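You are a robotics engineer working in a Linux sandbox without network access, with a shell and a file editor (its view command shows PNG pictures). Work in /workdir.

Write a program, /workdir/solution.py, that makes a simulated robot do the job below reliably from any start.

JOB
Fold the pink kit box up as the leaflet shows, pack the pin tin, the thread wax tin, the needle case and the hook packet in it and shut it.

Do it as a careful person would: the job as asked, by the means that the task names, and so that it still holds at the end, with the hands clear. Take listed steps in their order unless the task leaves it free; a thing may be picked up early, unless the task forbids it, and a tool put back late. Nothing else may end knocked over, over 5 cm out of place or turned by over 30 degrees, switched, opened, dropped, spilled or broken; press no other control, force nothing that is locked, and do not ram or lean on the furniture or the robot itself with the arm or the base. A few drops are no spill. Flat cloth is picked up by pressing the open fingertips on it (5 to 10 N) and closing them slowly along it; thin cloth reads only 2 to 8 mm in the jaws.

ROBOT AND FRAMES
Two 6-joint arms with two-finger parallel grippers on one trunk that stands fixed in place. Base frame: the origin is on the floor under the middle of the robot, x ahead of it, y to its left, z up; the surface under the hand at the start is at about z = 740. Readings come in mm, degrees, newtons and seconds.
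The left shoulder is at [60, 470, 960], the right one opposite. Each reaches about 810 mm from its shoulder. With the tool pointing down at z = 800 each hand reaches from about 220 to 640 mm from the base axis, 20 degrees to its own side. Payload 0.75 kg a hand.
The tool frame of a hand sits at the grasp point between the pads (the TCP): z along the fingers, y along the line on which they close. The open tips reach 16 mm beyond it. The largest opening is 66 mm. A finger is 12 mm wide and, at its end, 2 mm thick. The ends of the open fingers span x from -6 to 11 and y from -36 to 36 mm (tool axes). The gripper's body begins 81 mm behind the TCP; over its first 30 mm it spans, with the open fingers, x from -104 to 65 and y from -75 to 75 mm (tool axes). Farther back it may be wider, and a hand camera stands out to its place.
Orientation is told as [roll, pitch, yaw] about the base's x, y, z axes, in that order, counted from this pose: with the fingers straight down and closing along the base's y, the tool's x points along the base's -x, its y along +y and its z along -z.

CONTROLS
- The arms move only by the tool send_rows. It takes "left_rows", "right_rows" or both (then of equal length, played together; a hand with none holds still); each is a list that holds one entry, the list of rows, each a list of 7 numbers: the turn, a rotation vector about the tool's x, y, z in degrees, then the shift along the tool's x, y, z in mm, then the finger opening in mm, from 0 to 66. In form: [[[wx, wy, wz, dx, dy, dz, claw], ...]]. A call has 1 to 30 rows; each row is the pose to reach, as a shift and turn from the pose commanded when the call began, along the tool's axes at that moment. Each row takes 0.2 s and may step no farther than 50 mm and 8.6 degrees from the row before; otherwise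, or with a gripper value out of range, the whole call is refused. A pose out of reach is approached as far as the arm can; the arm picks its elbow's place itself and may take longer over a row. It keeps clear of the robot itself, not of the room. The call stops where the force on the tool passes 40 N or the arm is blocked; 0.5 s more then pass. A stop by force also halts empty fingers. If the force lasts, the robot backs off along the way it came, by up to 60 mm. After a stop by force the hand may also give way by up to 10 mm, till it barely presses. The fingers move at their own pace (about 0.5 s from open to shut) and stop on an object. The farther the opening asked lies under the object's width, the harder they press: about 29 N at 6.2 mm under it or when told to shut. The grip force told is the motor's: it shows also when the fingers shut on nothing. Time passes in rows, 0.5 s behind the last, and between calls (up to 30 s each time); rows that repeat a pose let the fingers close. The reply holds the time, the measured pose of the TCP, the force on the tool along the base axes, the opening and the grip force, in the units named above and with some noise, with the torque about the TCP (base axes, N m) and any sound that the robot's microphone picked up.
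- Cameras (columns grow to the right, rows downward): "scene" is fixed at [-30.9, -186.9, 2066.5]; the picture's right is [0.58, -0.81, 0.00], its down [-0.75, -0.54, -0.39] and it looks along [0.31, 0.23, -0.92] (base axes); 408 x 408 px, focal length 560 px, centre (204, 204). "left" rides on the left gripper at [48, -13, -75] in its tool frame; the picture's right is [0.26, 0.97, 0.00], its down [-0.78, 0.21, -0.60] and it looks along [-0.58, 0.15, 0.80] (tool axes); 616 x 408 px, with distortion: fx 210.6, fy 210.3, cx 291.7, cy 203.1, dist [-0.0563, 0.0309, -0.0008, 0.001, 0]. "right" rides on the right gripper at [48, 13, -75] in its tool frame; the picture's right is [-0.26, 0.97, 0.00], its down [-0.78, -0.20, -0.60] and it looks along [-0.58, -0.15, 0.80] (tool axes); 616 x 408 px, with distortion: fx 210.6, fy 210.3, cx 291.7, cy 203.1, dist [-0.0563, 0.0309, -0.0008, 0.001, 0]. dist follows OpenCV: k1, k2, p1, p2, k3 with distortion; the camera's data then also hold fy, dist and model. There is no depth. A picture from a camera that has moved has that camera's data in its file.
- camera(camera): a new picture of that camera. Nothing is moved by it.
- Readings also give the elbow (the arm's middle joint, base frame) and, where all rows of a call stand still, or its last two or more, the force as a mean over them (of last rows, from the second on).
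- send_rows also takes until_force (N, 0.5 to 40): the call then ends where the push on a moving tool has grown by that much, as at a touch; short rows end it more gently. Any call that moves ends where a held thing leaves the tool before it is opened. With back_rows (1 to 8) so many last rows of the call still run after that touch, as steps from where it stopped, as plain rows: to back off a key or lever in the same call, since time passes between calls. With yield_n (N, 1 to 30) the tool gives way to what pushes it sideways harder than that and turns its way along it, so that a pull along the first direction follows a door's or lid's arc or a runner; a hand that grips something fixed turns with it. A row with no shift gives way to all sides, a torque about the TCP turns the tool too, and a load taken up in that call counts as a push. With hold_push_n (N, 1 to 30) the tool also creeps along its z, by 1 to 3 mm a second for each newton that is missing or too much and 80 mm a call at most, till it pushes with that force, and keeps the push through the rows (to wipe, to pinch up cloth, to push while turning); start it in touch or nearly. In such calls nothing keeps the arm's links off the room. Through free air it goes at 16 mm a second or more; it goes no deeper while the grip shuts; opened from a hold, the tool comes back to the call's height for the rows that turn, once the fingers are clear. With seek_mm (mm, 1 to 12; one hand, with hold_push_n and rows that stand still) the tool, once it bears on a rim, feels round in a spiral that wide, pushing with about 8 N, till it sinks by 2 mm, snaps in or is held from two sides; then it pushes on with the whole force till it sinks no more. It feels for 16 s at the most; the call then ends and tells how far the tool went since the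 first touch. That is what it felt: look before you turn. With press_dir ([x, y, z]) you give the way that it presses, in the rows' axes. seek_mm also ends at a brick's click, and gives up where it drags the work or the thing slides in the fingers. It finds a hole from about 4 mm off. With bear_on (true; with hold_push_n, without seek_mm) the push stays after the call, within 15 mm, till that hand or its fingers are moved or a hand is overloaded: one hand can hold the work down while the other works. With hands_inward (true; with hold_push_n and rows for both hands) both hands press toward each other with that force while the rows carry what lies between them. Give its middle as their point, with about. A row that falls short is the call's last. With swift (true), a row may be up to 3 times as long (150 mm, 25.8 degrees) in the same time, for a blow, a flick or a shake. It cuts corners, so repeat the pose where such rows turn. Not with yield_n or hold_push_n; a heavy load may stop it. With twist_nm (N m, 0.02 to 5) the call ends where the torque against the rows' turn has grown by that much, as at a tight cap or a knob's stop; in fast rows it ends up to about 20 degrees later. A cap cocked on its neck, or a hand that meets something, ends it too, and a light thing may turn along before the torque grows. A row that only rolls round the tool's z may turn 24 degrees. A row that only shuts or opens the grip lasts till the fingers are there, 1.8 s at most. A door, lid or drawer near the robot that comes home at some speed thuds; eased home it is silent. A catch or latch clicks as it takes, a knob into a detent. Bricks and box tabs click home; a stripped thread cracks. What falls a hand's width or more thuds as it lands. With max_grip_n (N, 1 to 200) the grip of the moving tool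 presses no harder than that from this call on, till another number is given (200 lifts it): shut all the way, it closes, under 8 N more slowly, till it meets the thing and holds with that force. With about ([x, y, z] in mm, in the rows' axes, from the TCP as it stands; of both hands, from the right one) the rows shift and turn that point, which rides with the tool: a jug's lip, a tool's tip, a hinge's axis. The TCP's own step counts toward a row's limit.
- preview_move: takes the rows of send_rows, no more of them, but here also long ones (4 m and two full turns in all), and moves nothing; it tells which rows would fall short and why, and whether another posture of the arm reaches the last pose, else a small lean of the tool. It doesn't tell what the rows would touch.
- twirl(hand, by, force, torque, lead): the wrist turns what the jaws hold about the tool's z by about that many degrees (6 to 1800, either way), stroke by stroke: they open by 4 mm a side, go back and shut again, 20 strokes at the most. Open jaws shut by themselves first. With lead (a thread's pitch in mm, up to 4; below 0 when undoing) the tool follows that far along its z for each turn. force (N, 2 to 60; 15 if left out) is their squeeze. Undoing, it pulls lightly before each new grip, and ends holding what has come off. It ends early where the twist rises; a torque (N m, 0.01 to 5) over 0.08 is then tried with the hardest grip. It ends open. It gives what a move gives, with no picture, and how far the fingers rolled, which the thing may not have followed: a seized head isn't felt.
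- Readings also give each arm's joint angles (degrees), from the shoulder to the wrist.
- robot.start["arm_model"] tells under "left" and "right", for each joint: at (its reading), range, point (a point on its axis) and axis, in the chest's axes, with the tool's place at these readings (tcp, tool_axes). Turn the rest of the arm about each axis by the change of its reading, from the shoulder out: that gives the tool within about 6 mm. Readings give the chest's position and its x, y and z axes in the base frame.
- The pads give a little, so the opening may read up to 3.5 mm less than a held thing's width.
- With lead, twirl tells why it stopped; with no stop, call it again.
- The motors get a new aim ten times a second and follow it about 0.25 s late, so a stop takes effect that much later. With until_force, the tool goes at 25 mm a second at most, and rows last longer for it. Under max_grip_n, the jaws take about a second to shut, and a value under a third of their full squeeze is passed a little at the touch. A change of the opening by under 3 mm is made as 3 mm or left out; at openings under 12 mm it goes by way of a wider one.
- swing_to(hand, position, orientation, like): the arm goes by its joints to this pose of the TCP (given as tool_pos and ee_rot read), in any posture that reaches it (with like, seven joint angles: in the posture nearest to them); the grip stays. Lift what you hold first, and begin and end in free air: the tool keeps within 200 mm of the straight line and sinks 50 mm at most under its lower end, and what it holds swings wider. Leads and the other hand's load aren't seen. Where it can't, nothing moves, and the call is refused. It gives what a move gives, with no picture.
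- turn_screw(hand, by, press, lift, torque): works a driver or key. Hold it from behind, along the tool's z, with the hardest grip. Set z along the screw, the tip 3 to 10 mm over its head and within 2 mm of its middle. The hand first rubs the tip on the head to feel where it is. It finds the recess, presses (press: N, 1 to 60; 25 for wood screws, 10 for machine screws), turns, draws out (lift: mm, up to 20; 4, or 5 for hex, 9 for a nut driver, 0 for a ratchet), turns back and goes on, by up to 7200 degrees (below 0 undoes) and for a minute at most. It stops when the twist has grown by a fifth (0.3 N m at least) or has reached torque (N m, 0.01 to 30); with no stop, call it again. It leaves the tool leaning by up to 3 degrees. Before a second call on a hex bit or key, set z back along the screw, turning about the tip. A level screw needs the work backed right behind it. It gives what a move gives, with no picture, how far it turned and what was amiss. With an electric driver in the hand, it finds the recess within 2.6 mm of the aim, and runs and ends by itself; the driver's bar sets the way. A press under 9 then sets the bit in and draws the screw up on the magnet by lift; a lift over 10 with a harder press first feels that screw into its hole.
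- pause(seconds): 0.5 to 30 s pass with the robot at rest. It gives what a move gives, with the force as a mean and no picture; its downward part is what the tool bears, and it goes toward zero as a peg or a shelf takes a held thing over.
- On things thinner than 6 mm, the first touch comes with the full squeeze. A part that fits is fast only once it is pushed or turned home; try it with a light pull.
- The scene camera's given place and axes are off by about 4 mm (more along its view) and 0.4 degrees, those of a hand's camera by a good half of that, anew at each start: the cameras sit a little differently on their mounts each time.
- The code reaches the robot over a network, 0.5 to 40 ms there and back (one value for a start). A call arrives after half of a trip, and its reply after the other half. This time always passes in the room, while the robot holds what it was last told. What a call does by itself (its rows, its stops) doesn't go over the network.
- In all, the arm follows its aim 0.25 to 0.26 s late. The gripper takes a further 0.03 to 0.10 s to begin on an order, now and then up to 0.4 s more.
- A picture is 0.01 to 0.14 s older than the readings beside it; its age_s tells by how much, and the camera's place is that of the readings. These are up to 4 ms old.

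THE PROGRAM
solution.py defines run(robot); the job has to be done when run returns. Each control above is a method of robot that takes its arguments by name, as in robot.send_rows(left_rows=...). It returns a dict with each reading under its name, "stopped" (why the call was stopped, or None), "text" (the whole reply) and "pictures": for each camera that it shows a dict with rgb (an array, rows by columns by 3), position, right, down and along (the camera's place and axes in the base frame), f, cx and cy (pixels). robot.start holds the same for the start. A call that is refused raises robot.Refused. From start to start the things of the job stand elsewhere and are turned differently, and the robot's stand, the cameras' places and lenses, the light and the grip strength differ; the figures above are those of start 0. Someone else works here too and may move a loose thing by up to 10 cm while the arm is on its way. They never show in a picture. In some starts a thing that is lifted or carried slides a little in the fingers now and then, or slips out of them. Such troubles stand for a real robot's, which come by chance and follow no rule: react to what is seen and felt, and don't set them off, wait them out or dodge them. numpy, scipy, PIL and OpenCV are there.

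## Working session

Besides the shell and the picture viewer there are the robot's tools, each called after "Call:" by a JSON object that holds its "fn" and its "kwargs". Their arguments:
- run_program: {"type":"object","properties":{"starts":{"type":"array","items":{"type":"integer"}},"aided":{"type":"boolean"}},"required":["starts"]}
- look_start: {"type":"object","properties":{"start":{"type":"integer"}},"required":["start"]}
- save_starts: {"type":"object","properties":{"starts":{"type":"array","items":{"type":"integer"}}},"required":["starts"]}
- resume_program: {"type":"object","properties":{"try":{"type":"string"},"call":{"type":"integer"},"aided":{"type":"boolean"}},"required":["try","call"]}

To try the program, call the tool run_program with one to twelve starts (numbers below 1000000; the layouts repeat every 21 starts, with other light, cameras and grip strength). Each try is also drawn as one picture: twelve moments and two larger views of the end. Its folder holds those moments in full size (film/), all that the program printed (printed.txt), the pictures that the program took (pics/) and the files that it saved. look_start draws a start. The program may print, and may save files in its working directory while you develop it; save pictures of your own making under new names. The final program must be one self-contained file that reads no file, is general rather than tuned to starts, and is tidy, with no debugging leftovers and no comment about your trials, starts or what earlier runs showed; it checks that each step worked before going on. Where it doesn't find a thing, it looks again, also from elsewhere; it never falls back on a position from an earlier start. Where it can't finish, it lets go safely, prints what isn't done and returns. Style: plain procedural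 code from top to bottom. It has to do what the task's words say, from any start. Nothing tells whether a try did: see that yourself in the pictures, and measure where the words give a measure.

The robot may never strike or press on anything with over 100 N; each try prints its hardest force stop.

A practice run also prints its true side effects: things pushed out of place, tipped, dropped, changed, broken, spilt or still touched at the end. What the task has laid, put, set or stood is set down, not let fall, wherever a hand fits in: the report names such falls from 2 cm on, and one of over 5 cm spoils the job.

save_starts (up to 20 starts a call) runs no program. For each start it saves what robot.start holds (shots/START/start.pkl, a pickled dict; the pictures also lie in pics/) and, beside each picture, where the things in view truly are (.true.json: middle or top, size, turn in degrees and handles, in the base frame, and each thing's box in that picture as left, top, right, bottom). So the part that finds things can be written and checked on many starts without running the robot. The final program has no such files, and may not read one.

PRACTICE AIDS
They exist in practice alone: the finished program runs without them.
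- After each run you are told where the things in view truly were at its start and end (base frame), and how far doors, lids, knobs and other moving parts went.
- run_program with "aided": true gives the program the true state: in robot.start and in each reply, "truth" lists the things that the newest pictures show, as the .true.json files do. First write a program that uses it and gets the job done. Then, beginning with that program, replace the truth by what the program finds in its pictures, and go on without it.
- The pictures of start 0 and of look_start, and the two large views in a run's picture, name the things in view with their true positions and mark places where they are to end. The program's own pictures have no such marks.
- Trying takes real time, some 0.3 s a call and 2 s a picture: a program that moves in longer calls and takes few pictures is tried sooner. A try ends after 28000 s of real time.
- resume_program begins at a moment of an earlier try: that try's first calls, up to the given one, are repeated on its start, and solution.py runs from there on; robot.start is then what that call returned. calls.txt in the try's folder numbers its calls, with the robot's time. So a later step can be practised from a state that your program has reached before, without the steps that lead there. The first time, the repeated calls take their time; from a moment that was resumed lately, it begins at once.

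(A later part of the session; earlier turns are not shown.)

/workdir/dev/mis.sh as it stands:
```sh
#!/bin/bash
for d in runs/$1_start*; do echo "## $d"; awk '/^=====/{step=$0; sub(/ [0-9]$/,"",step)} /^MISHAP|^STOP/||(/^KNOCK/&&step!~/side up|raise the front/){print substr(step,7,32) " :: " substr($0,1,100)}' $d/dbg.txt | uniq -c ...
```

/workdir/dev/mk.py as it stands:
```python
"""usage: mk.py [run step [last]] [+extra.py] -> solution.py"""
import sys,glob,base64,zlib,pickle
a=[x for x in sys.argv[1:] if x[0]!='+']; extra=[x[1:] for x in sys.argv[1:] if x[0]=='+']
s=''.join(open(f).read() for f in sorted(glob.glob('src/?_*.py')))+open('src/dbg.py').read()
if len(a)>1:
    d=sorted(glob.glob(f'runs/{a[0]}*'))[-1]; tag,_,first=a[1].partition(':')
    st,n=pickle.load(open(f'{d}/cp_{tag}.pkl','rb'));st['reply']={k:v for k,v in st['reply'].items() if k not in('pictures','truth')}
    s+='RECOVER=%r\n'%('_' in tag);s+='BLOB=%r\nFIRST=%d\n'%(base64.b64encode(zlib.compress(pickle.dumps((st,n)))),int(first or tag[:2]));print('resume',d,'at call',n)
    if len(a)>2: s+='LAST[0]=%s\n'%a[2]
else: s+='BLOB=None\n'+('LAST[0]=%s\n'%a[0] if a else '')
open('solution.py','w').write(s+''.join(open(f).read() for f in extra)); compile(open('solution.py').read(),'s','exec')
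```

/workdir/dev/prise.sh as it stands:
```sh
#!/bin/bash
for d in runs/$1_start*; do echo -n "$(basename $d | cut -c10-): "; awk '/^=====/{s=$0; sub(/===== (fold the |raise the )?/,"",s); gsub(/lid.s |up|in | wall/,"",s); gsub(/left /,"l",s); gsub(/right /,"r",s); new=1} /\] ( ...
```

```bash
cd /workdir; cat src/d_strokes.py
```

```text
# ---------------------------------------------------------------- strokes
# A stroke's poses are made in the box frame, so that they follow each new look at the box.

ELASTIC_BEND = 16.0
FULL_BEND = 142.0
KEPT_SHARE = 0.58
CREASE_MOMENT = 1.2
DOUBLE_WALL, BESIDE_WALL = 6.7, 44.0
FREE = cKDTree([-1000 * UP])
Plan = namedtuple("Plan", "worth room hand choice hold balls")


def from_box(pose, place=None):
    b, B = place or box_pose()
    return Pose(b + B @ pose.p, B @ pose.R, pose.claw, B @ pose.force)


def to_box(pose):
    b, B = box_pose()
    return Pose((pose.p - b) @ B, B.T @ pose.R, pose.claw, pose.force @ B)


def stroke(hand, *poses, **options):
    move(hand, *map(from_box, poses), **options)


def raised(pose, rise):
    return pose._replace(p=pose.p + UP * rise, force=np.zeros(3))


def withdrawn(pose, way):
    return pose._replace(p=pose.p - pose.R[:, 2] * way, force=np.zeros(3))


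def tip_at(point, R, finger, claw, force=np.zeros(3)):
    """The pose with a fingertip over a point and its lowest corner at that point's height."""
    p = point - R @ fingertip(finger, claw)
    p[2] = point[2] - (finger_edges(finger, claw) @ R[2]).min()
    return Pose(p, R, claw, force)


def pinching(angles, name, spot, way, flip, claw):
    """The pose with the fingers on both faces of a panel, pointing along a way of the blank, their tips at a spot."""
    point, F = panel_point(angles, name, spot)
    R = F @ tool_axes(vec(*way, 0), flip * UP)
    return Pose(point + F[:, 2] * DOUBLE_WALL / 2 * (name == "front") - R @ TIP, R, claw)


def rate(hand, options, obstacles, count):
    """The best of some options (cost, choice, poses) for one hand; each pose has its trees for body and fingers.

    A choice that has failed more than once in this step costs more."""
    plans = []
    for cost, choice, poses in options:
        poses = [from_box(pose) for pose in poses]
        room, filled = min(25, 2 * min(joint_margin(hand, pose.p, pose.R) for pose in poses) + 6), []
        if room > -10 and len(poses) > 1 and abs(np.diff([inverse(hand, pose.p, pose.R) for pose in poses], axis=0)).max() > 130:
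            continue
        for pose, (body, fingers) in zip(poses, obstacles):
            if room > -10:
                filled.append(hand_balls(hand, *pose[:3]))
                room = min(room, room_around(hand, pose, filled[-1]) + 5, room_from_card(filled[-1], body, FINGERS) + 5,
                           2 * room_from_card(filled[-1], fingers) + 12)
        if room > -10:
            cost += 10 * max(0, state["failed"].count(repr((hand, choice))) - 1) if state["failed"] else 0
            plans.append(Plan(room - cost, room, hand, choice, None, tuple(map(np.concatenate, zip(*filled)))))
    return sorted(plans, key=lambda plan: -plan.worth)[:count]


def presses(*spots):
    """Ways to press shut fingertips on spots of the flat card, the first spots and the upright ways first."""
    def options(hand):
        (b, B), held = box_pose(), state["hold", hand]
        heading = np.degrees(np.arctan2(*((b - shoulder(hand)) @ B)[1::-1]))
        if held is not None and cdist(spots, [(held.p + held.R @ TIP)[:2]]).min() < 1:
            yield -8, held, [held]
        for k, spot in enumerate(spots):
            for lean, toward in [(0, 0)] + list(product((15, 25, 35, 45), (-60, -30, 0, 30, 60))):
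                for spin in range(0, 360, 45):
                    pose = tip_at(vec(*spot, CARD), leaning(spin, lean, heading + toward), 0, 0)
                    yield k + lean / 15, pose, [pose._replace(force=-18 * UP)]

    return options


def plan_stroke(options, shapes, touched, holds=None, held=()):
    """Choose a hand and an option, and for the other hand one of its ways to hold the box."""
    obstacles = [(card_tree([shape]), card_tree([shape], touched)) for shape in shapes]
    swept, plans = [(card_tree([creases(), *shapes]), card_tree([creases(), *shapes], held))], []
    for hand in HANDS:
        works = rate(hand, options, obstacles, 16)
        if holds is None:
            plans += works
        elif works:
            for work, hold in product(works, rate(other(hand), holds(other(hand)), swept, 150)):
                room = min(work.room, hold.room, 0.7 * gap_between(work.balls, hold.balls))
                cost = work.room - work.worth + hold.room - hold.worth
                plans.append(work._replace(worth=room - cost, room=room, hold=hold.choice))
    return best(plans)


def best(plans):
    return max(filter(None, plans), key=lambda plan: plan.worth, default=None)


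def hold_down(hand, pose, force=-12 * UP):
    """Press shut fingertips on the flat card."""
    travel(hand, from_box(raised(pose, 60)))
    look(hand)
    stroke(hand, raised(pose, 8), pose._replace(force=-5 * UP))
    move(hand, hand_pose(hand)._replace(claw=0, force=box_pose()[1] @ force))
    state["hold", hand] = pose


def tip_height(hand):
    p, R, claw, _ = hand_pose(hand)
    return p[2] + (finger_edges(0, claw) @ R[2]).min() - TABLE


def land_on_wall(hand, pose, force, least=BESIDE_WALL):
    """Set the fingertips on the narrow top of the double wall and press; where they slide off, aim the other way."""
    for height in (least, least, BESIDE_WALL):
        travel(hand, from_box(withdrawn(raised(pose, 12), 40)))
        look(hand)
        glide(hand, from_box(raised(pose, 12)))
        look(hand)
        state["hold", hand] = pose
        stroke(hand, raised(pose, 4), pose._replace(force=-6 * UP), step=4)
        tell(hand, "landed")
        if tip_height(hand) > height:
            move(hand, hand_pose(hand)._replace(claw=pose.claw, force=box_pose()[1] @ force))
            tell(hand, "bears")
            if tip_height(hand) > BESIDE_WALL:
                return
        pose = pose._replace(p=pose.p - vec(0, np.copysign(2.5, to_box(hand_pose(hand)).p[1] - pose.p[1]), 0))
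        let_up(hand)
    raise Mishap("the fingertips miss the wall's top")


def let_up(*hands):
    for hand in hands or HANDS:
        if state["hold", hand] is not None:
            here, state["hold", hand] = hand_pose(hand)._replace(claw=state["claw", hand]), None
            move(hand, here, raised(here, 60) if tip_height(hand) < 15 else withdrawn(raised(here, 12), 45), step=15)


def get_ready(plan, force=-10 * UP):
    """Have the other hand hold the card down as a plan wants it, unless it does so already."""
    if state["hold", other(plan.hand)] is not plan.hold:
        let_up()
        park(plan.hand)
        hold_down(other(plan.hand), plan.hold, force)


def expect(name, value, spread):
    reset(SLOT["creases"][[INDEX[name]]], value, spread)


def box_was_touched():
    loosen(SLOT["box"], [5, 5, 0, 0, 0, 2.5])
    bent = SLOT["creases"][(creases() > 15) | (np.arange(len(NAMES)) == INDEX["lid"]) & (angle("back") > 15)]
    loosen(bent, np.sqrt(np.maximum(4 - state["cov"][bent, bent], 0)))


def room_of(plan):
    return -10 if plan is None else plan.room


def chosen(plan):
    if room_of(plan) < 0:
        raise Mishap("the hands have no room")
    say(plan_line(plan))
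    state["chosen"] = repr((plan.hand, plan.choice))
    return plan


def dwell(seconds):
    """Keep a crease bent, so that it takes its set."""
    state["reply"] = state["robot"].pause(seconds=seconds)


def examine(y, *names):
    """Look closely at some creases, from above a spot on the box's middle line, if a hand gets there."""
    tree, plans = card_tree([creases()]), []
    for name in names:
        expect(name, angle(name), 8)
    for hand in HANDS:
        poses = [(abs(spin % 180 - 90) / 10 + abs(lean) / 5, Pose(vec(0, y, 115), leaning(spin, lean, 90), 66))
                 for spin, lean in product((60, 90, 120, 240, 270, 300), (0, -15, 15))]
        plans += rate(hand, [(cost, pose, [pose]) for cost, pose in poses], [(tree, tree)], 1)
    plan = best(plans)
    if room_of(plan) > 5:
        park(other(plan.hand))
        travel(plan.hand, from_box(plan.choice))
        look(plan.hand)


def slack(pose):
    return pose._replace(force=np.zeros(3))


# ---------------------------------------------------------------- lifting a panel off the mat
# One leaning finger of the open hand takes the free edge up: first with its very tip, by friction,
# until the crease has a set, and then from beneath.

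LIFT_CLAW, PRISE_LEAN, OVER_EDGE = 56.0, 11.0, 8.0
Edge = namedtuple("Edge", "crease panel spot width")


def lifted(edge, bend):
    """Crease angles while an edge is lifted: the creases between it and the one that folds give a little."""
    _, hinge, out, _ = PANELS[edge.crease]
    length = (vec(*edge.spot) - hinge) @ out
    changed = {name: angle(name) + ELASTIC_BEND * load(edge, bend) * (vec(*edge.spot) - PANELS[name][1]) @ out / length
               for name in carried_by(edge.panel)[:-len(carried_by(edge.crease))]}
    return creases({**changed, edge.crease: bend})


def load(edge, bend):
    """The share of its first stiffness with which a crease resists a bend."""
    return np.interp(bend - angle(edge.crease), [0, ELASTIC_BEND, 60], [0, 1, 0.7])


def carrying(edge, bend, lean, finger, under, squeeze=0):
    """The pose in which a finger bears the edge, its tip so far under it and squeezing it toward the crease."""
    shape, out = lifted(edge, bend), vec(*PANELS[edge.crease][2], 0)
    point, F = panel_point(shape, edge.panel, edge.spot)
    R, claw = turn(np.cross(UP, out) * lean) @ tool_axes(-UP, finger * out), np.interp(bend, [100, 125], [LIFT_CLAW, 14])
    chord = (point - panel_point(shape, edge.crease, PANELS[edge.crease][1])[0]) @ np.stack([out, UP], 1)
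    lift = load(edge, bend) * CREASE_MOMENT * edge.width / np.linalg.norm(chord)
    force = unit(chord) @ (lift * np.stack([UP, -out]) - squeeze * np.stack([out, UP]))
    corner = point - F[:, 2] * CARD / 2
    if under == 0:
        return tip_at(corner, R, finger, claw, force)
    tip = corner + under * (R[:, 2] if F[:, 2] @ R[:, 2] < 0 else -F @ out)
    return Pose(tip - R @ fingertip(finger, claw), R, claw, force)


def plan_lift(edge, top, holds):
    bends = (0, 20, 50, 95, top)
    options = [(abs(lean - 25) / 4, (edge, lean, finger),
                [carrying(edge, bend, lean if bend else PRISE_LEAN, finger, 10 * (bend > 0)) for bend in bends])
               for lean in (15, 20, 25) for finger in (-1, 1)]
    return plan_stroke(options, [lifted(edge, bend) for bend in bends],
                       [name for name in NAMES if edge.crease in carried_by(name)], holds)


def gap_under(edge):
    return panel_point(creases(), edge.panel, edge.spot)[0][2] - CARD / 2


def feel_edge(hand, at, out, squeeze):
    """Slide a fingertip over the mat until the gripper's motor feels an edge. Tells how far in that was, and the push."""
    def depth():
        return (at.p - to_box(hand_pose(hand)).p) @ out

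    def pushing(inward, down, push):
        return at._replace(p=at.p - inward * out, force=-down * UP - push * out)

    glide(hand, from_box(raised(pushing(-8, 0, 0), 12)))
    stroke(hand, raised(pushing(-8, 0, 0), 5), pushing(-8, 5, 0), step=6)
    stroke(hand, pushing(-8, 2.5, 0), pushing(-4, 2.5, 1), pushing(0, 4.5, 2), step=3)
    tell(hand, "push 0", -1 if (hand_pose(hand).R[:, 1] @ box_pose()[1] @ out) < 0 else 1)
    for push in squeeze + vec(3.5, 5.5, 7.5, 9.5):
        stroke(hand, pushing(depth(), squeeze - 2, push), step=3)
        tell(hand, f"push {push}", -1 if (hand_pose(hand).R[:, 1] @ box_pose()[1] @ out) < 0 else 1)
        if state["reply"][hand + "_grip_force"] > squeeze or force_felt(hand) > 33 or depth() > OVER_EDGE:
            break
    return depth(), push


def prise_up(hand, edge, finger, squeeze):
    """Take an edge that lies on the mat up by friction, till its crease has a set."""
    for name in carried_by(edge.panel):
        if abs(angle(name)) < 12:
            expect(name, 0, 1)
    out, at = vec(*PANELS[edge.crease][2], 0), carrying(edge, 0, PRISE_LEAN, finger, 0)
    depth, push = feel_edge(hand, at, out, squeeze)
    arc = [carrying(edge, bend, PRISE_LEAN, finger, 0, push) for bend in np.linspace(0, 39, 14)]
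    if depth < OVER_EDGE:
        stroke(hand, *(pose._replace(p=pose.p - (depth + k / 4) * out) for k, pose in enumerate(arc)), step=5)
        tell(hand, "prised", finger)
        lag = from_box(arc[-2]).p[2] - hand_pose(hand).p[2]
        if lag > 2 and state["reply"][hand + "_grip_force"] > 1:
            move(hand, aimed_pose(hand)._replace(p=aimed_pose(hand).p + lag * UP - 2 * box_pose()[1] @ out), step=3)
            tell(hand, "more", finger)
    stroke(hand, *(slack(pose._replace(p=pose.p + 4 * out)) for pose in arc[:5:-3]), raised(at._replace(p=at.p + 12 * out), 18))


def lift_edge(plan, top, squeeze):
    """Take an edge off the mat and carry it up till its crease is bent to the top angle; the other hand holds."""
    hand, (edge, lean, finger), out = plan.hand, plan.choice, vec(*PANELS[plan.choice[0].crease][2], 0)

    def beside(lean, under):
        at = slack(carrying(edge, angle(edge.crease), lean, finger, under))
        return at._replace(p=at.p + 10 * out)

    travel(hand, from_box(raised(beside(PRISE_LEAN, 0), 25)))
    look(hand)
    for harder in (0, 1, 2):
        if gap_under(edge) < 5.5:
            prise_up(hand, edge, finger, squeeze + harder)
            box_was_touched()
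            expect(edge.crease, 8, 8)
            look(hand)
    if gap_under(edge) < 4:
        raise Mishap("the edge slips off the finger")
    under = min(10, gap_under(edge) - 1)
    stroke(hand, beside(lean, under), *(
        carrying(edge, bend, lean, finger, np.interp(bend, [40, 60], [under, 11]), np.interp(bend, [30, 60], [4, 0]))
        for bend in np.linspace(angle(edge.crease), top, int(top / 7))))
    box_was_touched()


def ease_off(plan, top):
    """Let a carried panel spring back, and draw the hand away."""
    edge, lean, finger = plan.choice
    way = [slack(carrying(edge, bend, lean, finger, 11)) for bend in np.linspace(top, KEPT_SHARE * top - 10, 7)]
    stroke(plan.hand, *way, withdrawn(way[-1], 50), step=20)
    expect(edge.crease, KEPT_SHARE * top, 8)


# ---------------------------------------------------------------- pinching

def plan_pinch(name, grips, shapes, holds=None):
    """Choose among grips (cost, spot, way) on a panel that is to take some shapes."""
    options = [(cost, (spot, way, flip), [pinching(shape, name, spot, way, flip, 20) for shape in shapes])
               for cost, spot, way in grips for flip in (-1, 1)]
    return plan_stroke(options, shapes, [name, PANELS[name][0]], holds)


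def take_hold(hand, name, grip):
    travel(hand, from_box(withdrawn(pinching(creases(), name, *grip, 36), 55)))
    look(hand)
    around = pinching(creases(), name, *grip, 36)
    stroke(hand, withdrawn(around, 40), around)
    set_claw(hand, 0)
    state["pressed"].discard(name)
    if not 0.3 < state["reply"][hand + "_gripper_width"] < 14:
        raise Mishap("the fingers missed the card")


def let_go(hand):
    set_claw(hand, 30)
    move(hand, withdrawn(aimed_pose(hand), 60), step=15)


# ---------------------------------------------------------------- moving the box

def placed(x, y, yaw):
    return vec(x, y, TABLE), rot_z(yaw)


def way_to(goal):
    """Places of the box from where it is to a goal (x, y, yaw)."""
    now = box_place()
    shift = np.r_[goal[:2] - now[:2], wrap(goal[2] - now[2])]
    n = int(max(np.linalg.norm(shift[:2]) / 20, abs(shift[2]) / 5)) + 2
    return [now + shift * k / n for k in range(n + 1)]


def box_is_at(goal):
    return np.linalg.norm(goal[:2] - box_place()[:2]) < 10 and abs(wrap(goal[2] - box_place()[2])) < 3


def along_way(pose, goal):
    """A pose that rides with the box, as it is at the start, the middle and the end of the way to a goal."""
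    way = way_to(goal)
    return [to_box(from_box(pose, placed(*place))) for place in (way[0], way[len(way) // 2], way[-1])]


def clear_of_things(goal):
    """A goal, shifted to the right until the card there keeps off the board and the notions outside the box."""
    goal, card = vec(*goal), card_cloud(creases())
    things = cKDTree(np.vstack([thing_cloud(name)[:, :2] for name in state["things"] if support_at(state["things"][name][0]) != TABLE + CARD] + [(0, 2000)]))
    card = (card[card[:, 2] < 30] @ rot_z(goal[2]).T)[:, :2]
    for _ in range(30):
        goal[1] -= 3 * (things.query(card + goal[:2])[0].min() < 12)
    return goal


def room_for_card(goal):
    """Clearance of the card at a goal from the robot's platform and from the leaflet."""
    b, B = placed(*goal)
    card = card_cloud(creases()) @ B.T + b
    leaflet = np.maximum((card - LEAFLET_FOOT) @ LEAFLET_FACE, abs(card[:, 1]) - LEAFLET_HALF)
    return min(room_from_platform((card, 0)), leaflet.min())


def plan_drag(goal):
    """A press on either end of the flat blank for either hand."""
    ends = [(0, 200), (0, 260)], [(0, -30), (0, -95), (0, -150)]
    tree, plans = card_tree([creases()]), []
    for hand, spots in zip(HANDS, ends[::-1] if lid_to_the_right() else ends):
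        options = [(cost, pose, along_way(pressed, goal)) for cost, pose, (pressed,) in presses(*spots)(hand)]
        plans += rate(hand, options, [(tree, tree)] * 3, 1)
    return plans[0]._replace(room=min(plan.room for plan in plans), hold=plans[1].choice) if len(plans) == 2 else None


def drag_blank(plan, goal):
    """Press the fingertips of both hands on the flat blank and draw it over the mat toward a goal."""
    holds = {"left": plan.choice, "right": plan.hold}
    for hand in HANDS:
        hold_down(hand, holds[hand], -9 * UP)
    way = way_to(goal)
    push = 4 * unit(np.r_[(way[-1] - way[0])[:2], 1e-6]) - 9 * UP
    send({hand: [(joints_for(hand, from_box(holds[hand], placed(*place))), 0, push) for place in way] for hand in HANDS})
    let_up()
    box_is_near(0.8 * way[-1] + 0.2 * way[0], 6 + np.linalg.norm(way[-1] - way[0]) / 6)
    look("right")
    look("left")


def lid_to_the_right():
    return bool(abs(wrap(box_place()[2])) > 90)


def wall_parts(name):
    return ["front", "rim", "inner", ("front ear", -1), ("front ear", 1)] if name == "front" else [name]


def plan_slide(grips, goal):
    plans, trees = [], {name: card_tree([creases()], wall_parts(name)) for name in {grip[1] for grip in grips}}
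    for hand, (cost, name, spot, way), flip in product(HANDS, grips, (-1, 1)):
        poses = along_way(pinching(creases(), name, spot, way, flip, 20), goal)
        plans += rate(hand, [(cost, (name, (spot, way, flip)), poses)], [(trees[name],) * 2] + [(FREE, FREE)] * 2, 1)
    return best(plans)


def slide_pinched(hand, pose, goal):
    move(hand, *(from_box(pose, placed(*place)) for place in way_to(goal)), step=25)
    box_is_near(goal, 6)


def slide_box(plan, goal):
    """Pinch a raised wall and slide the box to a goal."""
    park(other(plan.hand))
    take_hold(plan.hand, *plan.choice)
    slide_pinched(plan.hand, pinching(creases(), plan.choice[0], *plan.choice[1], 0), goal)
    let_go(plan.hand)
    look(plan.hand)
```

```bash
cd /workdir; dev/prise.sh 086; dev/mis.sh 086; python3 dev/mk.py 079_start42 06 7
```

```text
77:  |flap  s16/0 20/6 22/7 25/9 p23/8 m5/0
## runs/086_start77
 1 fold the lid's flap in :: STOP dev stop
resume runs/079_start42 at call 170
```

Call:
{"fn": "resume_program", "kwargs": {"try": "079_start42", "call": 170, "aided": true}}

```text
start 42: the program ran to its end; ended at 429 s after 40 calls; force stops 0; side effects: none; picture: runs/087_start42/film.png
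truly, at the start (base frame, mm): pink kit box middle [385.0, -101.0, 741.0], turned 22.0 degrees; pin tin middle [511.0, 339.0, 757.0], turned -87.0 degrees; pink kit box inside top [384.0, -99.0, 743.0], turned 22.0 degrees; thread wax tin middle [516.0, 259.0, 757.0], turned -87.0 degrees; needle case middle [439.0, 295.0, 757.0], turned -83.0 degrees; hook packet middle [366.0, 290.0, 757.0], turned -92.0 degrees; pink kit box back wall middle [349.0, -12.0, 741.0], turned to -0.0 degrees (shut 90.0, open 0.0); pink kit box left back ear middle [237.0, -58.0, 741.0], turned to 0.0 degrees (shut 90.0, open 0.0); pink kit box left side middle [273.0, -146.0, 741.0], turned to 0.0 degrees (shut 90.0, open 0.0); pink kit box lid middle [315.0, 72.0, 741.0], turned to 0.0 degrees (shut 90.0, open 0.0); pink kit box right back ear middle [460.0, 33.0, 741.0], turned to 0.0 degrees (shut 90.0, open 0.0); pink kit box right side middle [497.0, -55.0, 741.0], turned to 0.0 degrees (shut 90.0, open 0.0); pink kit box front wall middle [421.0, -189.0, 741.0], turned to -0.0 degrees (shut 90.0, open 0.0); pink kit box left lid wing middle [211.0, 33.0, 741.0], turned to 0.0 degrees (shut 90.0, open 0.0); notions board middle [444.0, 295.0, 744.0], turned -87.0 degrees; pink kit box right lid wing middle [415.0, 116.0, 741.0], turned to 0.0 degrees (shut 90.0, open 0.0)
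truly, at the end (base frame, mm): pink kit box middle [387.0, -123.0, 742.0], turned -24.0 degrees; pin tin middle [511.0, 339.0, 757.0], turned -87.0 degrees; pink kit box inside top [388.0, -122.0, 743.0], turned -24.0 degrees; thread wax tin middle [516.0, 259.0, 757.0], turned -87.0 degrees; needle case middle [439.0, 295.0, 757.0], turned -83.0 degrees; hook packet middle [366.0, 290.0, 757.0], turned -92.0 degrees; pink kit box inner wall middle [338.0, -233.0, 800.0], turned to 25.9 degrees (shut 90.0, open 0.0); pink kit box wall top middle [342.0, -224.0, 775.0], turned to 4.1 degrees (shut 90.0, open 0.0); pink kit box front wall middle [350.0, -205.0, 757.0], turned to 40.9 degrees (shut 90.0, open 0.0); pink kit box left front ear middle [291.0, -159.0, 770.0], turned to 82.1 degrees (shut 90.0, open 0.0); pink kit box right front ear middle [424.0, -219.0, 771.0], turned to 81.8 degrees (shut 90.0, open 0.0); notions board middle [444.0, 295.0, 744.0], turned -87.0 degrees; pink kit box left side middle [295.0, -82.0, 765.0], turned to 79.3 degrees (shut 90.0, open 0.0); pink kit box right side middle [480.0, -165.0, 765.0], turned to 77.8 degrees (shut 90.0, open 0.0); pink kit box left lid wing middle [364.0, 95.0, 742.0], turned to 0.1 degrees (shut 90.0, open 0.0); pink kit box left back ear middle [347.0, -29.0, 770.0], turned to 87.8 degrees (shut 90.0, open 0.0)
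truly, parts that move: pink kit box back wall turns from 90 (shut) to 0 (open) degrees: -0 at the start, -0.1 to 0.1 on the way, 0 at the end; pink kit box left back ear turns from 90 (shut) to 0 (open) degrees: 0 at the start, 0 to 87.9 on the way, 87.8 at the end; pink kit box left side turns from 90 (shut) to 0 (open) degrees: 0 at the start, 0 to 80.7 on the way, 79.3 at the end; pink kit box lid turns from 90 (shut) to 0 (open) degrees: 0 at the start, 0 to 0.1 on the way, -0 at the end; pink kit box right back ear turns from 90 (shut) to 0 (open) degrees: 0 at the start, 0 to 82.9 on the way, 82.8 at the end; pink kit box right side turns from 90 (shut) to 0 (open) degrees: 0 at the start, 0 to 79.2 on the way, 77.8 at the end; pink kit box front wall turns from 90 (shut) to 0 (open) degrees: -0 at the start, -0.1 to 77.7 on the way, 40.9 at the end; pink kit box left lid wing turns from 90 (shut) to 0 (open) degrees: 0 at the start, 0 to 0.1 on the way, 0.1 at the end
STOP dev stop
```

```bash
cd /workdir; cp -r src bak/src_087; python3 dev/final.py bak/final_087.py; python3 dev/mk.py
```

```text
unused top: []
2270 lines; over 130: 11
```

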